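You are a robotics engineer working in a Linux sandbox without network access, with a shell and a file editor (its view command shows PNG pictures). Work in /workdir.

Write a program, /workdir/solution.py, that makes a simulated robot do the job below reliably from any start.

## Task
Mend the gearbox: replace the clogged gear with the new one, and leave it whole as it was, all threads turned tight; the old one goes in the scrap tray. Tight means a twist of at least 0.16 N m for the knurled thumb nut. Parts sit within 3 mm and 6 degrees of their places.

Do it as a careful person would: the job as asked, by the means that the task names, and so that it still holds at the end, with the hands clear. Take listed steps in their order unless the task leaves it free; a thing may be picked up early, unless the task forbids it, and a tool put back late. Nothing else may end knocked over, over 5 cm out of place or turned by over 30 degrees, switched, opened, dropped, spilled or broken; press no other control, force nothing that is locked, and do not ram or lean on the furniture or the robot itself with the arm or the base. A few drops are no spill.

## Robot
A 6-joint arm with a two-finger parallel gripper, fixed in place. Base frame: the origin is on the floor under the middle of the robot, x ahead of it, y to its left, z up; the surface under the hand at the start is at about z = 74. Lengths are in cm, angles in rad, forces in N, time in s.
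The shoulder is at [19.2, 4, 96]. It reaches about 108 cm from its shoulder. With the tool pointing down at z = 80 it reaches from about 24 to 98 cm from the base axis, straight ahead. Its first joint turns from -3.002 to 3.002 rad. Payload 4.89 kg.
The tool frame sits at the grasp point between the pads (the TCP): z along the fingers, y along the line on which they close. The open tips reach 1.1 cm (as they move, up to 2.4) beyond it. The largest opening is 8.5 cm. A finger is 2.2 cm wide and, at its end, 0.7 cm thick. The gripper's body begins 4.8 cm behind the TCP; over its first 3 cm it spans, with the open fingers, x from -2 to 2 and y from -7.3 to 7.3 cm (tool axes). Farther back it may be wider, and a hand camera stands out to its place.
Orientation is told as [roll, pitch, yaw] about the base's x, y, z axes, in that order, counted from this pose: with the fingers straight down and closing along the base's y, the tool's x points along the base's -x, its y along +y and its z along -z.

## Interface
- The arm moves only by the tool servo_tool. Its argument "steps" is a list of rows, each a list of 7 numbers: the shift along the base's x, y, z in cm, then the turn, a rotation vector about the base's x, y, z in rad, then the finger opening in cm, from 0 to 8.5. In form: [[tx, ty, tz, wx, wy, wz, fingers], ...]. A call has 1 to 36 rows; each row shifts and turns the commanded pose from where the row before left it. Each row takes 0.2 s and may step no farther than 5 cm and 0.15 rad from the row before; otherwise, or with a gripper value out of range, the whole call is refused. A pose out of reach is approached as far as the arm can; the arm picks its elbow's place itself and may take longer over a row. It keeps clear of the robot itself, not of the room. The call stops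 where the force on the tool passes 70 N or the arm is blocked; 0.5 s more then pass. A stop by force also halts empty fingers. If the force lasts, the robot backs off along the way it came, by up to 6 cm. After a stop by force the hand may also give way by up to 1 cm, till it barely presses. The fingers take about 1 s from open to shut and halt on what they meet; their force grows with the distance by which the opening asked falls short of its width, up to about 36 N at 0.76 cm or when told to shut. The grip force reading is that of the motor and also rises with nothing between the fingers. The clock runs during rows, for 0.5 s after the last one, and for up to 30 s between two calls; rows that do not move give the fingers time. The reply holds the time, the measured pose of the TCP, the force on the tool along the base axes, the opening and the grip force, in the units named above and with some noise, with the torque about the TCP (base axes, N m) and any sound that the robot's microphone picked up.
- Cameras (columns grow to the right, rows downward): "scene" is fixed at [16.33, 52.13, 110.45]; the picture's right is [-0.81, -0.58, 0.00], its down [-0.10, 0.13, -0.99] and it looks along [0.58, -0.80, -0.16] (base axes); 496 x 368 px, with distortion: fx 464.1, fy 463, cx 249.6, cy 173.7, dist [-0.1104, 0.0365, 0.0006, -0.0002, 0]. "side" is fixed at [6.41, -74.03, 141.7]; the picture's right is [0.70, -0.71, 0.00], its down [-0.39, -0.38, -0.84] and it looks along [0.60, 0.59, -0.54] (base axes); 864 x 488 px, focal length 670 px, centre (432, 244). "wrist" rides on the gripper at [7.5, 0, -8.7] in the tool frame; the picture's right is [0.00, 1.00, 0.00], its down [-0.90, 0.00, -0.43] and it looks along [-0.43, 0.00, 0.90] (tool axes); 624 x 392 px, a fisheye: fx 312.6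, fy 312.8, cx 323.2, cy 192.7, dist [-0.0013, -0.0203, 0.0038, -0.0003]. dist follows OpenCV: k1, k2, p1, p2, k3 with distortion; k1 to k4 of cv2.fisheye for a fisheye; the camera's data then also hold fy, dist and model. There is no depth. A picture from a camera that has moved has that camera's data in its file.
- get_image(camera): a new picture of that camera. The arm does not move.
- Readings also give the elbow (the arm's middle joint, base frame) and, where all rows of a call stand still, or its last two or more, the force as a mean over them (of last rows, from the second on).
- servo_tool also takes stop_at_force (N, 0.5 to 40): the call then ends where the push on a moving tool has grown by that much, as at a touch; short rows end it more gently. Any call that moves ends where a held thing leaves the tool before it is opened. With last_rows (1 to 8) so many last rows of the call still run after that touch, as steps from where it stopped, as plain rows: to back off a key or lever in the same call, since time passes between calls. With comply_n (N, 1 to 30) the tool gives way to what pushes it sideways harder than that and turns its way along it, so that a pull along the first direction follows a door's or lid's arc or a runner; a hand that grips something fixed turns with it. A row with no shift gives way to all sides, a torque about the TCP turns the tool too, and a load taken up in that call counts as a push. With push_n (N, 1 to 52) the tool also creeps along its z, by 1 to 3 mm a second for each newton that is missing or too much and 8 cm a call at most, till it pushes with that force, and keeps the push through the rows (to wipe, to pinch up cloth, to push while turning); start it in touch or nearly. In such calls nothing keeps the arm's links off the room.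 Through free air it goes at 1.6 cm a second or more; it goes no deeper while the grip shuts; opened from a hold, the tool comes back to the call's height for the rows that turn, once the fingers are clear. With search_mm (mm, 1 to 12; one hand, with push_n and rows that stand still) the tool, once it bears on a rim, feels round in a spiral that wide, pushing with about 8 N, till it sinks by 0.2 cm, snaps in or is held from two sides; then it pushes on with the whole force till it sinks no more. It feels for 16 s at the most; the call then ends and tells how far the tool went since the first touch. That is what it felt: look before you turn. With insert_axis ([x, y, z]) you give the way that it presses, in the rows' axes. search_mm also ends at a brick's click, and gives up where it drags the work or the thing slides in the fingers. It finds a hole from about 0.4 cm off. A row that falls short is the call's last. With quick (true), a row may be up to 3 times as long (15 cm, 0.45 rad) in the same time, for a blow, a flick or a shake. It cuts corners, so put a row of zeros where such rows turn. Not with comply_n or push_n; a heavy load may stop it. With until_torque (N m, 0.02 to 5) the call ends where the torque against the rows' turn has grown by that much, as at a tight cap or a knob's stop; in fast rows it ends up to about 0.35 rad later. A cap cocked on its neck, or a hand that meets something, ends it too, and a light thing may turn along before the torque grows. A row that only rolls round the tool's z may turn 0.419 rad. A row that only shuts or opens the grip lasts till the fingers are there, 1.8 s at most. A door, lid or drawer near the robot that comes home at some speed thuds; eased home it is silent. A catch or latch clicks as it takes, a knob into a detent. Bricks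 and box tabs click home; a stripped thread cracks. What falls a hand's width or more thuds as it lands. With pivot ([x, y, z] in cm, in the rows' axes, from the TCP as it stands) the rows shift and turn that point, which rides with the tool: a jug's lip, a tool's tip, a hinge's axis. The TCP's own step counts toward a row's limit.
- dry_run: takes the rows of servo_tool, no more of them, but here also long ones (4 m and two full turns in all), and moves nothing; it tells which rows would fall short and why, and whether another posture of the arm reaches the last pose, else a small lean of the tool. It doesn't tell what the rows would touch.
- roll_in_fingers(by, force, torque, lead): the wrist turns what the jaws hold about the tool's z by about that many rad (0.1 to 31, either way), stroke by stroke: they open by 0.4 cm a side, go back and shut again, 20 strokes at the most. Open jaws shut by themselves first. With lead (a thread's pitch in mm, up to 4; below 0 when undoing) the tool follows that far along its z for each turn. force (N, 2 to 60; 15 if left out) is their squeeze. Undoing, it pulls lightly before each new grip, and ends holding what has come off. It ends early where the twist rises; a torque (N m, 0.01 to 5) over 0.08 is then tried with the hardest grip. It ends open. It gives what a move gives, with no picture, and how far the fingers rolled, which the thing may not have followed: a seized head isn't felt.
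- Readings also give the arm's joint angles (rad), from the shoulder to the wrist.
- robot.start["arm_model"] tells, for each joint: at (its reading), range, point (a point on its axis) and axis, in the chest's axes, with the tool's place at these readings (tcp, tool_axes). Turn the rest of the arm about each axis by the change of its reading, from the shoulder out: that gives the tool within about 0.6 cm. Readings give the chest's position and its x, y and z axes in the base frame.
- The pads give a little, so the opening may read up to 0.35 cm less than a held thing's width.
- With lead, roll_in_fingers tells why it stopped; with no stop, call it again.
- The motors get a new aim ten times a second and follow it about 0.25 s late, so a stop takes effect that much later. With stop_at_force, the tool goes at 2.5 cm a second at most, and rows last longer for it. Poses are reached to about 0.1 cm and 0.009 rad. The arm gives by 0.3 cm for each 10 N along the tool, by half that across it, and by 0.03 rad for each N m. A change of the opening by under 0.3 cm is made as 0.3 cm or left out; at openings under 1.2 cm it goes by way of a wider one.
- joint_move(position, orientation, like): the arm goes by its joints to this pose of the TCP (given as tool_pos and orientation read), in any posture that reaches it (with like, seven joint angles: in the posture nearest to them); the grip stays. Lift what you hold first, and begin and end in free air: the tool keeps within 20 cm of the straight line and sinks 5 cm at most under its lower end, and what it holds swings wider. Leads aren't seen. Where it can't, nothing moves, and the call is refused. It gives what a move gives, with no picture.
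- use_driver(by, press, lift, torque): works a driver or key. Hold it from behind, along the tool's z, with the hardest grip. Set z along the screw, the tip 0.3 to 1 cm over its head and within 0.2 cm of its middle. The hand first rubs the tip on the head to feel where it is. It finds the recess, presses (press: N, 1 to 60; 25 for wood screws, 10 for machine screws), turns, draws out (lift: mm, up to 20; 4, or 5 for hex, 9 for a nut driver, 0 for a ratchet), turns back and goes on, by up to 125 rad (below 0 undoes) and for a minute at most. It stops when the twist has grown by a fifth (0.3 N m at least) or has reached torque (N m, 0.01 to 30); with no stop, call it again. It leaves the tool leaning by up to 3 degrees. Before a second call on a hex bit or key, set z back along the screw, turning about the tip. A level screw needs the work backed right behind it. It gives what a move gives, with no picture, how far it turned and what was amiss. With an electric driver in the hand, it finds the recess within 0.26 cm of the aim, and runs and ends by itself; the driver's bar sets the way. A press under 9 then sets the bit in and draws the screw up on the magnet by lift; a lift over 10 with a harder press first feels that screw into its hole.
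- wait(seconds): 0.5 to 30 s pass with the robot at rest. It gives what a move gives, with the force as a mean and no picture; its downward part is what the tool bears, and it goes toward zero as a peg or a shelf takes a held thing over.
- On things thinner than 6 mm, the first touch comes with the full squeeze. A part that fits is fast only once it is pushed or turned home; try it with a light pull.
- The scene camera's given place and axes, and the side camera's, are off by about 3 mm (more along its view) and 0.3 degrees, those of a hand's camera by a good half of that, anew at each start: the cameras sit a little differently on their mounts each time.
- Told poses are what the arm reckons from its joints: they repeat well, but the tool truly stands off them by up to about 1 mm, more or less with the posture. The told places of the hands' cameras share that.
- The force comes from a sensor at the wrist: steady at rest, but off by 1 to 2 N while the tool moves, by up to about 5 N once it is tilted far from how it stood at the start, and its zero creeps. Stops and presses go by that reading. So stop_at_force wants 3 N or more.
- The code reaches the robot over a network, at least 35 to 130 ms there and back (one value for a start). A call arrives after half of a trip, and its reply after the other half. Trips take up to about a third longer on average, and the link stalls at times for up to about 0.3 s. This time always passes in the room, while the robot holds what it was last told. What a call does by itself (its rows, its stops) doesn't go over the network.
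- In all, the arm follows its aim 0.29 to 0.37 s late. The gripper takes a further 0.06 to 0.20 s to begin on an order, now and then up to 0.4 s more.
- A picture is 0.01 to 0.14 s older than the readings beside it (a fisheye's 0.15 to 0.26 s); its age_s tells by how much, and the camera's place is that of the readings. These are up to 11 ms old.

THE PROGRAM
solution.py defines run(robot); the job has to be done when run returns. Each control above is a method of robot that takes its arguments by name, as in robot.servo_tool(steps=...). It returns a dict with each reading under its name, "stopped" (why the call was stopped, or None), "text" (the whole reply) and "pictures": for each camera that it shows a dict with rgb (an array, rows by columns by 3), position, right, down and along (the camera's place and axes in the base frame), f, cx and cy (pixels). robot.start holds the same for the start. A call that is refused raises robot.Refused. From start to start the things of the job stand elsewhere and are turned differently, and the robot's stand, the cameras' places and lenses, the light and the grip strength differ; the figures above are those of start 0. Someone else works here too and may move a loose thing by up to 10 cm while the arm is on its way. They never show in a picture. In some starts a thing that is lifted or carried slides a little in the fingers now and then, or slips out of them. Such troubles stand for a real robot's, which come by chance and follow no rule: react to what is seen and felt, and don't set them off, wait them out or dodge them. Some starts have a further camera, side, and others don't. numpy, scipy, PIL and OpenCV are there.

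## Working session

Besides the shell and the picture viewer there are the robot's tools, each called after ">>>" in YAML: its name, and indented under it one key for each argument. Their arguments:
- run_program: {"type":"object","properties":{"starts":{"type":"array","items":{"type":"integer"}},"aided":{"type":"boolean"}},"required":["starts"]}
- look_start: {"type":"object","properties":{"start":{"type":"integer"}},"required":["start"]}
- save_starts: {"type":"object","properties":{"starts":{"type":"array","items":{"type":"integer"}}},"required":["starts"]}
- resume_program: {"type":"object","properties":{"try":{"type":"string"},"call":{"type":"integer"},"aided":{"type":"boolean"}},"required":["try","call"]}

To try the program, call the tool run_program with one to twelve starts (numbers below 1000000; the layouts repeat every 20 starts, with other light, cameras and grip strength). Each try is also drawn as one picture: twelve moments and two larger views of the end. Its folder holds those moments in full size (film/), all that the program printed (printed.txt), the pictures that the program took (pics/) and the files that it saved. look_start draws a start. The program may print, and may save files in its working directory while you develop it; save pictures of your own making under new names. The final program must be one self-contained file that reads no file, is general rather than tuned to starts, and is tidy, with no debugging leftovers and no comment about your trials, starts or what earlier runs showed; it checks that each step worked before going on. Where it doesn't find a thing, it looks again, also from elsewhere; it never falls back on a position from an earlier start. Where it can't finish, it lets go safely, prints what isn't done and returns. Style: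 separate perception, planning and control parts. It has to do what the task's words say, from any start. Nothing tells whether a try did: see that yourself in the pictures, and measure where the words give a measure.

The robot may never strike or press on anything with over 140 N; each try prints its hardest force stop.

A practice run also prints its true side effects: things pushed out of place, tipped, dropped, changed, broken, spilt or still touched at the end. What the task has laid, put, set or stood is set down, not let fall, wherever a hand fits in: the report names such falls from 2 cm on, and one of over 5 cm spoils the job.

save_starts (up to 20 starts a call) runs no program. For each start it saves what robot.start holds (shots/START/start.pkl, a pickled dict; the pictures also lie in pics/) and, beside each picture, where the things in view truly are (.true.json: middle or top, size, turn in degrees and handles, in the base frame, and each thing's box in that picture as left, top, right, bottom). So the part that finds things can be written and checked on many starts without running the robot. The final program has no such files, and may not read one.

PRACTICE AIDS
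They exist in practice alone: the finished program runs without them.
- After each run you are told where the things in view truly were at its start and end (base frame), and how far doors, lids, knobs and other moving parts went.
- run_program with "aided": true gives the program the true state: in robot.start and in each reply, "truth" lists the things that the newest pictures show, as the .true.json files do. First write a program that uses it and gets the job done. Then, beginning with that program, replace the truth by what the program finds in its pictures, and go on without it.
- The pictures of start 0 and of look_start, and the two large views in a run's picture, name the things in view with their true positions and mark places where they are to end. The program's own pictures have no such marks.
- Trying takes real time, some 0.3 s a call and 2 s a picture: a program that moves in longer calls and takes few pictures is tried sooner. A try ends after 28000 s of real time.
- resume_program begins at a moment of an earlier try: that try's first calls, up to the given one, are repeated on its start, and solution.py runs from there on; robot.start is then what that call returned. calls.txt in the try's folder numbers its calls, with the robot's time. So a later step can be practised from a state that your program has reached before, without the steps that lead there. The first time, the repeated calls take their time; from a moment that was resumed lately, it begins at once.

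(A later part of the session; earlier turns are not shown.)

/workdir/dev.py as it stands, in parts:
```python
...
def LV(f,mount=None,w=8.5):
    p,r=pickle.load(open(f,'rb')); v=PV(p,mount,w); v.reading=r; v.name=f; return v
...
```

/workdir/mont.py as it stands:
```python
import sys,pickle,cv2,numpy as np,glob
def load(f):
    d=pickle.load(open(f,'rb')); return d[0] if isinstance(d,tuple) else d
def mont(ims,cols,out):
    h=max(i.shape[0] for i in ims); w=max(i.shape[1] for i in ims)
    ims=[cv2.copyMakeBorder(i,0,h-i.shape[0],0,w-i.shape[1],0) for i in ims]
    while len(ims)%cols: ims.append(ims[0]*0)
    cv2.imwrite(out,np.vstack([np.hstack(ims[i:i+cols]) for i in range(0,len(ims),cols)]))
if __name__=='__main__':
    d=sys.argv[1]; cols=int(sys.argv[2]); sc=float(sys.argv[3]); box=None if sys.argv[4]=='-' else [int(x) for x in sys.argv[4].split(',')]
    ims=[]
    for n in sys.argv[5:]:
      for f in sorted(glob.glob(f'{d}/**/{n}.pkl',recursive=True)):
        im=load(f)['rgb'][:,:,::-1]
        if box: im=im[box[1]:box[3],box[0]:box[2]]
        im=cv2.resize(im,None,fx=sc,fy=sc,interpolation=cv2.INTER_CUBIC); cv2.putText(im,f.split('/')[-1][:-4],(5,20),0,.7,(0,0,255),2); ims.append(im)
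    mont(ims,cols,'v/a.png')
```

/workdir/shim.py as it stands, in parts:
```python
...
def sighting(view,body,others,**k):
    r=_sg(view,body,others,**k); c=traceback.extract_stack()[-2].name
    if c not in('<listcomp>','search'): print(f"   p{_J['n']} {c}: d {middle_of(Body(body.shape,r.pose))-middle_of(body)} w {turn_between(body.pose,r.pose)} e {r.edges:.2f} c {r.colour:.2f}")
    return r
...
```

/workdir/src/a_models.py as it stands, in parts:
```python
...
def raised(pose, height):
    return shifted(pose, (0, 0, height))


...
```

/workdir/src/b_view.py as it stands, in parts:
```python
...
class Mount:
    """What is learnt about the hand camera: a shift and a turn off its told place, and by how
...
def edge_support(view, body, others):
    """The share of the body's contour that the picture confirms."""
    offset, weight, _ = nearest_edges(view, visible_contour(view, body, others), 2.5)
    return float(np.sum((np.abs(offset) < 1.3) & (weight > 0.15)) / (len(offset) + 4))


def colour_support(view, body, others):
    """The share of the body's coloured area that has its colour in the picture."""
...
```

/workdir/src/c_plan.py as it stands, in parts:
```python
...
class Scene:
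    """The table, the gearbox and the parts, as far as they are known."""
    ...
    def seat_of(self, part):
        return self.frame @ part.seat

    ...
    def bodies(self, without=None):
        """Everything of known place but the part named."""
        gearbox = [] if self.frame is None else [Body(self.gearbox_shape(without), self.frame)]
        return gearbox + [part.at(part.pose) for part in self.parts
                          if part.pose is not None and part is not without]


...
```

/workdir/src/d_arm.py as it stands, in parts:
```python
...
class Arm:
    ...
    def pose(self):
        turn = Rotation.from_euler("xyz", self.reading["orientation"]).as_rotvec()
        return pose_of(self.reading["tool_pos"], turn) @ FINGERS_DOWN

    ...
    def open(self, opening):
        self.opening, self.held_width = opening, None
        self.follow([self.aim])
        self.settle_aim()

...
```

View /workdir/start0/pics/000_side.png

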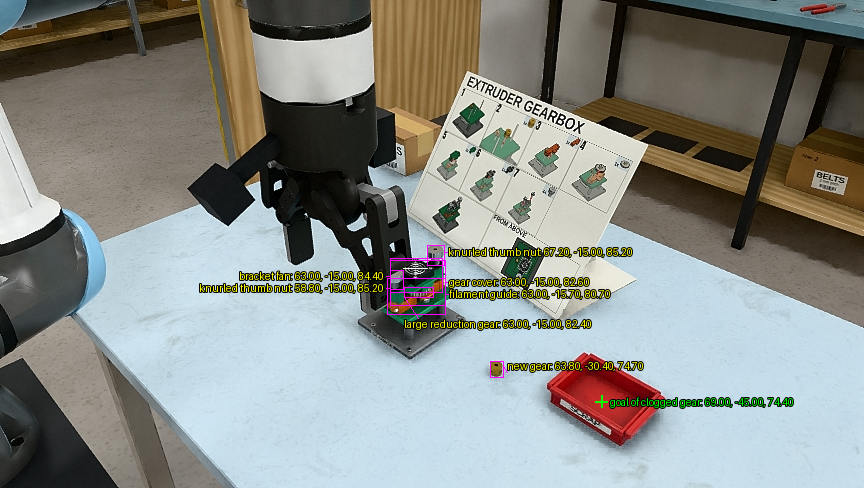

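```bash
cd /workdir && ls runs; cat runs/015_start0/printed.txt | cut -c1-220 | head -120; cat body.py
```

```text
002_start1
003_start0
004_start0
005_start0
006_start0
007_start0
008_start0
009_start0
010_start0
011_start0
012_start0
013_start0
014_start0
015_start0
016_start0
017_start0
[0] == find the things
[45] gearbox True [ 63.02  -14.94   73.818] yaw 0.001 tilt 0.000 [ 0.006 -0.026 -0.065 -0.002  0.001  0.001  0.082]
   p7 spot scrap tray: [ 69.181 -44.459  73.825] yaw -0.005 tilt 0.000 e 0.80 c 0.99
   p7 spot new gear: [ 64.398 -29.568  74.699] yaw -0.981 tilt 1.571 e 0.71 c 0.82
[56]   touch(3) at [48.05, -14.98, 76.4] left 1.19 [0.2, -0.2, 0.2]
[58] felt 74.01 [ 63.02 -14.94  74.01] yaw 0.001 tilt 0.000 [ 0.006  0.052 -0.237 -0.002  0.002  0.001  0.089]
[58] == take off the second thumb nut
[68] grip 2.37 35.8 miss [-0.018  0.007  0.06 ]
[81]   pull False 87.76 [-0.7, 0.5, -4.5]
[96]   pull False 88.09 [-1.5, -0.1, -4.9]
[110]   pull False 88.25 [-0.6, -0.2, -1.9]
[124]   pull False 88.14 [-0.9, 0.3, -4.3]
[137]   pull False 88.09 [-1.7, 0.4, -4.7]
[152]   pull False 88.5 [-1.6, 0.1, -5.0]
[166]   pull True 88.96 [-0.1, -0.6, -0.6]
[178]   touch(3.5) at [48.0, -14.94, 78.06] left 1.3 [0.0, -0.4, 0.3]
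   p9 confirm: d [ 0.015  0.059 -0.002] w [-0.  0.  0.] e 0.88 c 0.76
[181] located second thumb nut [ 48.015 -14.941  75.243] yaw 0.000 tilt 0.00 [([48.0, -14.9, 75.2], -98.0, 0), ([67.2, -15.0, 85.2], -90.0, 0)]
[181] == take off the first thumb nut
[191] grip 2.37 35.8 miss [-0.008 -0.007  0.031]
[203]   pull False 87.86 [-1.0, -0.6, -4.2]
[217]   pull False 87.94 [-1.3, -0.2, -5.2]
[232]   pull False 88.22 [-1.2, -0.2, -5.5]
[246]   pull False 88.34 [-1.4, 0.4, -1.2]
[259]   pull False 88.22 [-1.2, -0.3, -4.5]
[273]   pull False 88.41 [-0.9, 0.1, -2.1]
[285]   pull True 88.77 [0.1, -0.5, -1.0]
[299]   touch(3.5) at [49.53, -21.49, 77.92] left 1.16 [0.1, -0.2, 0.8]
   p11 confirm: d [0.054 0.045 0.003] w [ 0.  0. -0.] e 0.83 c 0.76
   p11 spot first thumb nut: [ 49.554 -21.456  74.012] yaw -0.000 tilt 0.000 e 0.83 c 0.76
[302] located first thumb nut [ 49.554 -21.455  75.247] yaw -0.000 tilt 0.00 [([48.0, -14.9, 75.2], -98.0, 0), ([49.6, -21.5, 75.2], -103.0, 0)]
[302] == take off the fan bracket
[312] grip 4.0 34.2 miss [-0.043 -0.039  0.06 ]
[323]   touch(3.5) at [59.97, 2.48, 76.57] left 1.06 [0.2, -0.3, 0.5]
   p13 confirm: d [-0.034  0.008 -0.019] w [ 0.  0. -0.] e 0.95 c 0.90
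[326] located fan bracket [59.966  2.508 74.665] yaw -0.000 tilt 0.00 [([60.0, 2.5, 74.7], -90.0, 0)]
[326] == take off the gear cover
[337] grip 5.41 35.4 miss [ 0.029 -0.014 -0.07 ]
[350]   touch(3.5) at [47.54, -4.08, 77.31] left 0.9 [-0.1, 0.1, 1.3]
   p15 confirm: d [ 0.01  -0.052 -0.013] w [0.    0.001 0.   ] e 0.99 c 0.99
[352] located gear cover [47.51  -4.052 75.057] yaw 0.000 tilt 0.00 [([47.5, -4.1, 75.1], -90.0, 0)]
[352] == take off the large gear
[364] grip 1.79 35.6 miss [ 0.005 -0.016  0.03 ]
[377]   touch(3.5) at [41.54, -20.0, 77.26] left 1.05 [0.1, -0.6, 0.2]
   p17 confirm: d [ 0.087 -0.004 -0.005] w [-0. -0.  0.] e 0.94 c 0.95
[380] located large gear [ 41.587 -20.004  74.88 ] yaw 0.000 tilt 0.00 [([41.5, -20.0, 74.9], -90.0, 0)]
[380] == take off the filament guide
take off the filament guide: the fingers shut to 0.0 cm instead of 2.8 cm
take off the filament guide: the fingers shut to 0.0 cm instead of 2.8 cm
take off the filament guide: the fingers shut to 0.0 cm instead of 2.8 cm
take off the filament guide: the fingers shut to 0.0 cm instead of 2.8 cm
take off the filament guide: the fingers shut to 0.0 cm instead of 2.8 cm
take off the filament guide: the fingers shut to 0.0 cm instead of 2.8 cm
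Stopped: no success in 6 attempts. Not done: take off the filament guide, scrap the clogged gear, fit the new gear, fit the filament guide, fit the large gear, fit the gear cover, fit the fan bracket, fit the first thumb
def run(robot):
    a=Arm(robot,0); a.show('start')
    def rep(tag):
        a.pic(tag); print(tag,a.last['time'],a.pos,a.last['contact_force'],tr(a.lp,'reduction'),tr(a.lp,'guide'))
    a.rel([0,0,1],step=.15); rep('slow')
    for i in range(6):
        a.wait(1); rep(f'w{i}')
    a.pic('s1','scene')
    for k in range(4):
        a.move([63,-14.93,84.79],step=.15,stop_at_force=4); a.grip(2.9); a.wait(1); a.grip(0); rep('regrip')
        a.servo([[0,0,.4,0,0,0,0]]*3,stop_at_force=15); rep(f'lift{k}')
```

```bash
cd /workdir && sed -n 28,52p runs/015_start0/calls.txt | cut -c1-200; ls runs/017_start0; cat runs/017_start0/printed.txt | cut -c1-250; cat lib.py
```

```text
28 80.2 s servo_tool
29 81.1 s servo_tool
30 83.4 s servo_tool
31 87.0 s servo_tool
32 88.2 s servo_tool
33 89.5 s servo_tool
34 94.0 s servo_tool
35 95.2 s servo_tool
36 96.0 s servo_tool
37 98.5 s servo_tool
38 102.2 s servo_tool
39 103.4 s servo_tool
40 104.7 s servo_tool
41 108.3 s servo_tool
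42 109.6 s servo_tool
43 110.4 s servo_tool
44 111.6 s servo_tool
45 115.3 s servo_tool
46 116.5 s servo_tool
47 117.9 s servo_tool
48 121.6 s servo_tool
49 122.8 s servo_tool
50 123.6 s servo_tool
51 124.7 s servo_tool
52 128.3 s servo_tool
calls.txt
film
film.png
lift0.pkl
lift1.pkl
lift2.pkl
lift3.pkl
pics
printed.txt
regrip.pkl
s1.pkl
slow.pkl
solution.py
w0.pkl
w1.pkl
w2.pkl
w3.pkl
w4.pkl
w5.pkl
start t 363.7 [63.01, -14.93, 84.79] e [0.0, 0.0, 0.0] [0.0, -0.002, 0.0] F [-0.42, -0.68, 0.22] T [0.12, -0.07, 0.01] w 1.79 36.1 
slow 365.7 [ 62.99 -14.94  85.77] [-0.2, -0.5, -1.0] [([63.0, -14.9, 83.4], -90.0, 0)] [([63.0, -15.7, 81.6], -90.0, 0)]
w0 367.3 [ 63.   -14.94  85.77] [-0.4, -0.3, -1.3] [([63.0, -14.9, 83.4], -90.0, 0)] [([63.0, -15.7, 81.6], -90.0, 0)]
w1 368.9 [ 63.   -14.94  85.77] [-0.1, -0.4, -1.0] [([63.0, -14.9, 83.4], -90.0, 0)] [([63.0, -15.7, 81.6], -90.0, 0)]
w2 370.6 [ 63.   -14.94  85.78] [0.0, -0.4, -0.8] [([63.0, -14.9, 83.4], -90.0, 0)] [([63.0, -15.7, 80.7], -90.0, 0)]
w3 372.3 [ 62.99 -14.94  85.78] [-0.2, -0.6, -0.8] [([63.0, -14.9, 83.4], -90.0, 0)] [([63.0, -15.7, 80.7], -90.0, 0)]
w4 373.9 [ 63.   -14.94  85.78] [-0.1, -0.2, -0.6] [([63.0, -14.9, 83.4], -90.0, 0)] [([63.0, -15.7, 80.7], -90.0, 0)]
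w5 375.5 [ 62.99 -14.94  85.78] [-0.1, -0.5, -0.9] [([63.0, -14.9, 83.4], -90.0, 0)] [([63.0, -15.7, 80.7], -90.0, 0)]
regrip 381.5 [ 63.04 -14.95  84.83] [-0.1, -0.2, -0.1] [([63.0, -15.0, 82.4], -90.0, 0)] [([63.0, -15.7, 80.7], -90.0, 0)]
lift0 382.8 [ 63.   -14.94  85.98] [0.0, -0.5, -0.7] [([63.0, -15.0, 83.6], -90.0, 0)] [([63.0, -15.7, 80.7], -90.0, 0)]
regrip 389.3 [ 63.04 -14.98  84.79] [0.1, -0.1, -0.3] [([63.0, -15.0, 82.4], -90.0, 0)] [([63.0, -15.7, 80.7], -90.0, 0)]
lift1 390.6 [ 63.03 -14.95  86.03] [-0.5, -0.7, -0.3] [([63.0, -15.0, 83.7], -90.0, 0)] [([63.0, -15.7, 80.7], -90.0, 0)]
regrip 396.9 [ 63.06 -14.97  84.84] [-0.2, -0.6, 0.2] [([63.0, -15.0, 82.4], -90.0, 0)] [([63.0, -15.7, 80.7], -90.0, 0)]
lift2 398.2 [ 63.04 -14.96  86.05] [0.1, -0.5, -0.5] [([63.0, -15.0, 83.7], -90.0, 0)] [([63.0, -15.7, 80.7], -90.0, 0)]
regrip 404.7 [ 63.07 -14.96  84.85] [0.1, -0.1, 0.3] [([63.0, -15.0, 82.4], -90.0, 0)] [([63.0, -15.7, 80.7], -90.0, 0)]
lift3 406.0 [ 63.03 -14.97  86.05] [-0.2, -0.5, -0.4] [([63.0, -15.0, 83.7], -90.0, 0)] [([63.0, -15.7, 80.7], -90.0, 0)]
import numpy as np, cv2, pickle
from scipy.spatial.transform import Rotation as Rot
R0=np.diag([-1.,1.,-1.])
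def ori2R(o): return Rot.from_euler('xyz',o).as_matrix()@R0
def Rz(a): return Rot.from_rotvec([0,0,a]).as_matrix()
def tip(w): return np.interp(w,[0,1.8,2.4,4,5.5,7,8.5],[2.4,2.41,2.39,2.24,1.99,1.6,1.07])
def tr(l,name):
    return [(t['centre'],t.get('yaw'),t.get('tilt')) for t in l.get('truth',[]) if name in t['name'] and 'centre' in t]
class Arm:
    def __init__(s,robot,g=None):
        s.r=robot; s.last=robot.start; s.sync()
        s.g=min(8.5,s.last['gripper_width']) if g is None else g
    @property
    def pos(s): return np.array(s.last['tool_pos'],float)
    @property
    def q6(s): return s.last['joint angles'][-1]
    @property
    def yaw(s): return s.last['joint angles'][0]-s.q6
    def servo(s,rows,**k):
        s.last=s.r.servo_tool(steps=[[float(x) for x in r] for r in rows],**k)
        for r in rows:
            s.p=s.p+r[:3]; s.R=Rot.from_rotvec(r[3:6]).as_matrix()@s.R; s.g=r[6]
        if s.last['stopped'] or 'push_n' in k or 'comply_n' in k: s.sync()
        return s.last
    def sync(s):
        s.p=s.pos; s.R=ori2R(s.last['orientation'])
    def move(s,p=None,R=None,g=None,step=3.,astep=.12,hold=0,**k):
        p=s.p if p is None else np.array(p,float); R=s.R if R is None else R
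        if g is not None: s.g=g
        d=p-s.p; w=Rot.from_matrix(R@s.R.T).as_rotvec()
        n=int(max(1,np.ceil(np.linalg.norm(d)/step),np.ceil(np.linalg.norm(w)/astep)))
        rows=[list(d/n)+list(w/n)+[s.g]]*n+[[0]*6+[s.g]]*hold
        for i in range(0,len(rows),36):
            s.servo(rows[i:i+36],**k)
            if s.last['stopped']: print('STOP',s.last['stopped'][:70]); break
        return s.last
    def rel(s,d,**k): return s.move(s.p+np.array(d,float),**k)
    def spin(s,a,dz=0,astep=.4,**k):
        n=int(max(1,np.ceil(abs(a)/astep)))
        rows=[[0,0,dz/n,0,0,a/n,s.g]]*n
        for i in range(0,n,36):
            s.servo(rows[i:i+36],**k)
            if s.last['stopped']: print('STOP',s.last['stopped'][:120]); break
    def to_yaw(s,y): s.spin(y-s.yaw); s.move(R=Rz(y)@R0)
    def grip(s,g,n=1): s.servo([[0]*6+[g]]*n)
    def wait(s,t=.5): s.last=s.r.wait(seconds=t)
    def show(s,tag=''):
        l=s.last; print(tag,'t',l['time'],l['tool_pos'],'e',np.round(s.pos-s.p,2).tolist(),l['orientation'],'F',l.get('mean force',l['contact_force']),'T',l['ft_torque'],'w',l['gripper_width'],l['gripper_force'],[ (k,l[k]) for k in l if 'sound' in k or 'hear' in k] or '')
    def pic(s,name,cam='wrist'):
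        r=s.r.get_image(camera=cam); p=r['pictures'][cam]
        pickle.dump((p,{k:v for k,v in r.items() if k!='pictures'}),open(f'{name}.pkl','wb'))
        s.lp=r
        return p
def survey(a,C,z,tag):
    C=np.array(list(C)+[0.])
    a.move(C+[0,0,z+6],g=8.5)
    for i,y in enumerate([0,np.pi/2,-np.pi/2]):
        a.to_yaw(y); a.move(C+[0,0,z+2.5],hold=2); a.pic(f'{tag}_{i}a')
        a.move(C+Rz(y)@[-3,0,z+1.5],hold=2); a.pic(f'{tag}_{i}b')
        a.move(C+[0,0,z+4])
    a.to_yaw(0); a.move(C+[5,0,z+1.5],hold=2); a.pic(f'{tag}_top'); a.move(C+[0,0,z+4])
def take(a,tag,P,g,park,name,yaw=0,g2=0):
    a.move([P[0],P[1],90],Rz(yaw)@R0,g=g); a.move([P[0],P[1],P[2]+1]); a.move(P,step=.3,stop_at_force=4,hold=2); a.show('at '+tag); a.pic(tag+'_at'); a.grip(g2); a.show('grip'); a.pic(tag+'_grip')
    a.rel([0,0,1],step=.15); a.show('up1'); a.move([P[0],P[1],91],step=.5); a.show('up'); a.pic(tag+'_held');print(tr(a.lp,name))
    a.move(list(park)+[a.p[2]]); a.move(list(park)+[79.5],hold=2); a.pic(tag+'_low'); a.move(list(park)+[75],step=.15,stop_at_force=3); a.show('down'); a.grip(g); a.pic(tag+'_put'); a.rel([0,0,4],hold=2); a.pic(tag+'_left'); print(tr(a.lp,name))
    a.move(list(park)+[92])
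def settle(a,P,R=None,n=4,v=False):
    P=np.array(P,float); R=a.R if R is None else R
    a.move(P,R,hold=1); es=[]
    for i in range(n+1):
        e=P-a.pos; w=Rot.from_matrix(R@ori2R(a.last['orientation']).T).as_rotvec(); es.append((np.round(e,2).tolist(),np.round(w,3).tolist()))
        if np.abs(e).max()<.025 and np.abs(w).max()<.004 or i==n: break
        a.servo([list(e)+list(w)+[a.g],[0]*6+[a.g]])
    if v: print(es)
    a.p=P.copy(); a.R=R.copy()
def probe(a,P,R,z0,z1,offs,tag):
    for o in offs:
        settle(a,[P[0]+o[0],P[1]+o[1],z0],Rz(o[2])@R if len(o)>2 else R); p0=a.pos
        a.servo([[0,0,-.1,0,0,0,a.g]]*int(round((z0-z1)/.1)),stop_at_force=5)
        print(tag,o,'start',np.round(p0[:2]-P[:2],2),'end',np.round(a.pos[:2]-P[:2],2),a.pos[2],a.last['contact_force'],bool(a.last['stopped']))
        a.sync(); a.move([a.p[0],a.p[1],z0],step=.3)
```

```bash
cd /workdir && cat > t2.py <<'EOF'
from dev import *
p,st=pickle.load(open('runs/015_start0/p017.pkl','rb'))
m=Mount(); m.error=st['mount']; sc=Scene(); sc.frame=st['frame']; sc.level=st['level']
for q in sc.stack[3:]: q.mounted=False
wheel=sc.stack[2]; wheel.mounted=False
for n in ['slow','w1','w2','w4','lift0','lift2']:
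    v=LV(f'runs/017_start0/{n}.pkl',m,1.8)
    rise=v.hand.pose[2,3]-84.76
    held=[wheel.at(raised(sc.seat_of(wheel),rise))]
    out=[]
    for part in sc.stack[:2]:
        others=sc.bodies(without=part)+held
        out.append([ (round(edge_support(v,part.at(raised(sc.seat_of(part),h)),others),2),round(colour_support(v,part.at(raised(sc.seat_of(part),h)),others),2)) for h in (0,rise-.1)])
        out.append([(lambda s:(round(s.pose[2,3]-sc.seat_of(part)[2,3],2),round(s.edges,2)))(sighting(v,part.at(raised(sc.seat_of(part),h)),others,spread=(.05,.05,.3,.01,.01,.01))) for h in (0,rise)])
    print(n,round(rise,2),out)
EOF
python3 t2.py; python3 mont.py runs/017_start0 2 1 - slow w4
```

```text
slow 1.03 [[(0.0, 0.0), (0.0, 0.0)], [(np.float64(0.0), 0.0), (np.float64(1.03), 0.0)], [(0.25, 0.91), (0.91, 0.97)], [(np.float64(0.93), 0.89), (np.float64(0.94), 0.93)]]
w1 1.03 [[(0.0, 0.0), (0.0, 0.0)], [(np.float64(0.0), 0.0), (np.float64(1.03), 0.0)], [(0.27, 0.9), (0.88, 0.97)], [(np.float64(0.93), 0.88), (np.float64(0.94), 0.92)]]
w2 1.04 [[(0.0, 0.0), (0.0, 0.0)], [(np.float64(0.0), 0.0), (np.float64(1.04), 0.0)], [(0.61, 0.95), (0.34, 0.82)], [(np.float64(0.04), 0.94), (np.float64(0.33), 0.69)]]
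w4 1.04 [[(0.0, 0.0), (0.0, 0.0)], [(np.float64(0.0), 0.0), (np.float64(1.04), 0.0)], [(0.6, 0.94), (0.36, 0.81)], [(np.float64(0.03), 0.94), (np.float64(0.35), 0.68)]]
lift0 1.25 [[(0.0, 0.0), (0.0, 0.0)], [(np.float64(0.0), 0.0), (np.float64(1.25), 0.0)], [(0.6, 0.95), (0.4, 0.75)], [(np.float64(0.06), 0.94), (np.float64(0.43), 0.59)]]
lift2 1.32 [[(0.0, 0.0), (0.0, 0.0)], [(np.float64(0.0), 0.0), (np.float64(1.32), 0.0)], [(0.61, 0.97), (0.39, 0.74)], [(np.float64(0.07), 0.92), (np.float64(0.47), 0.58)]]
```

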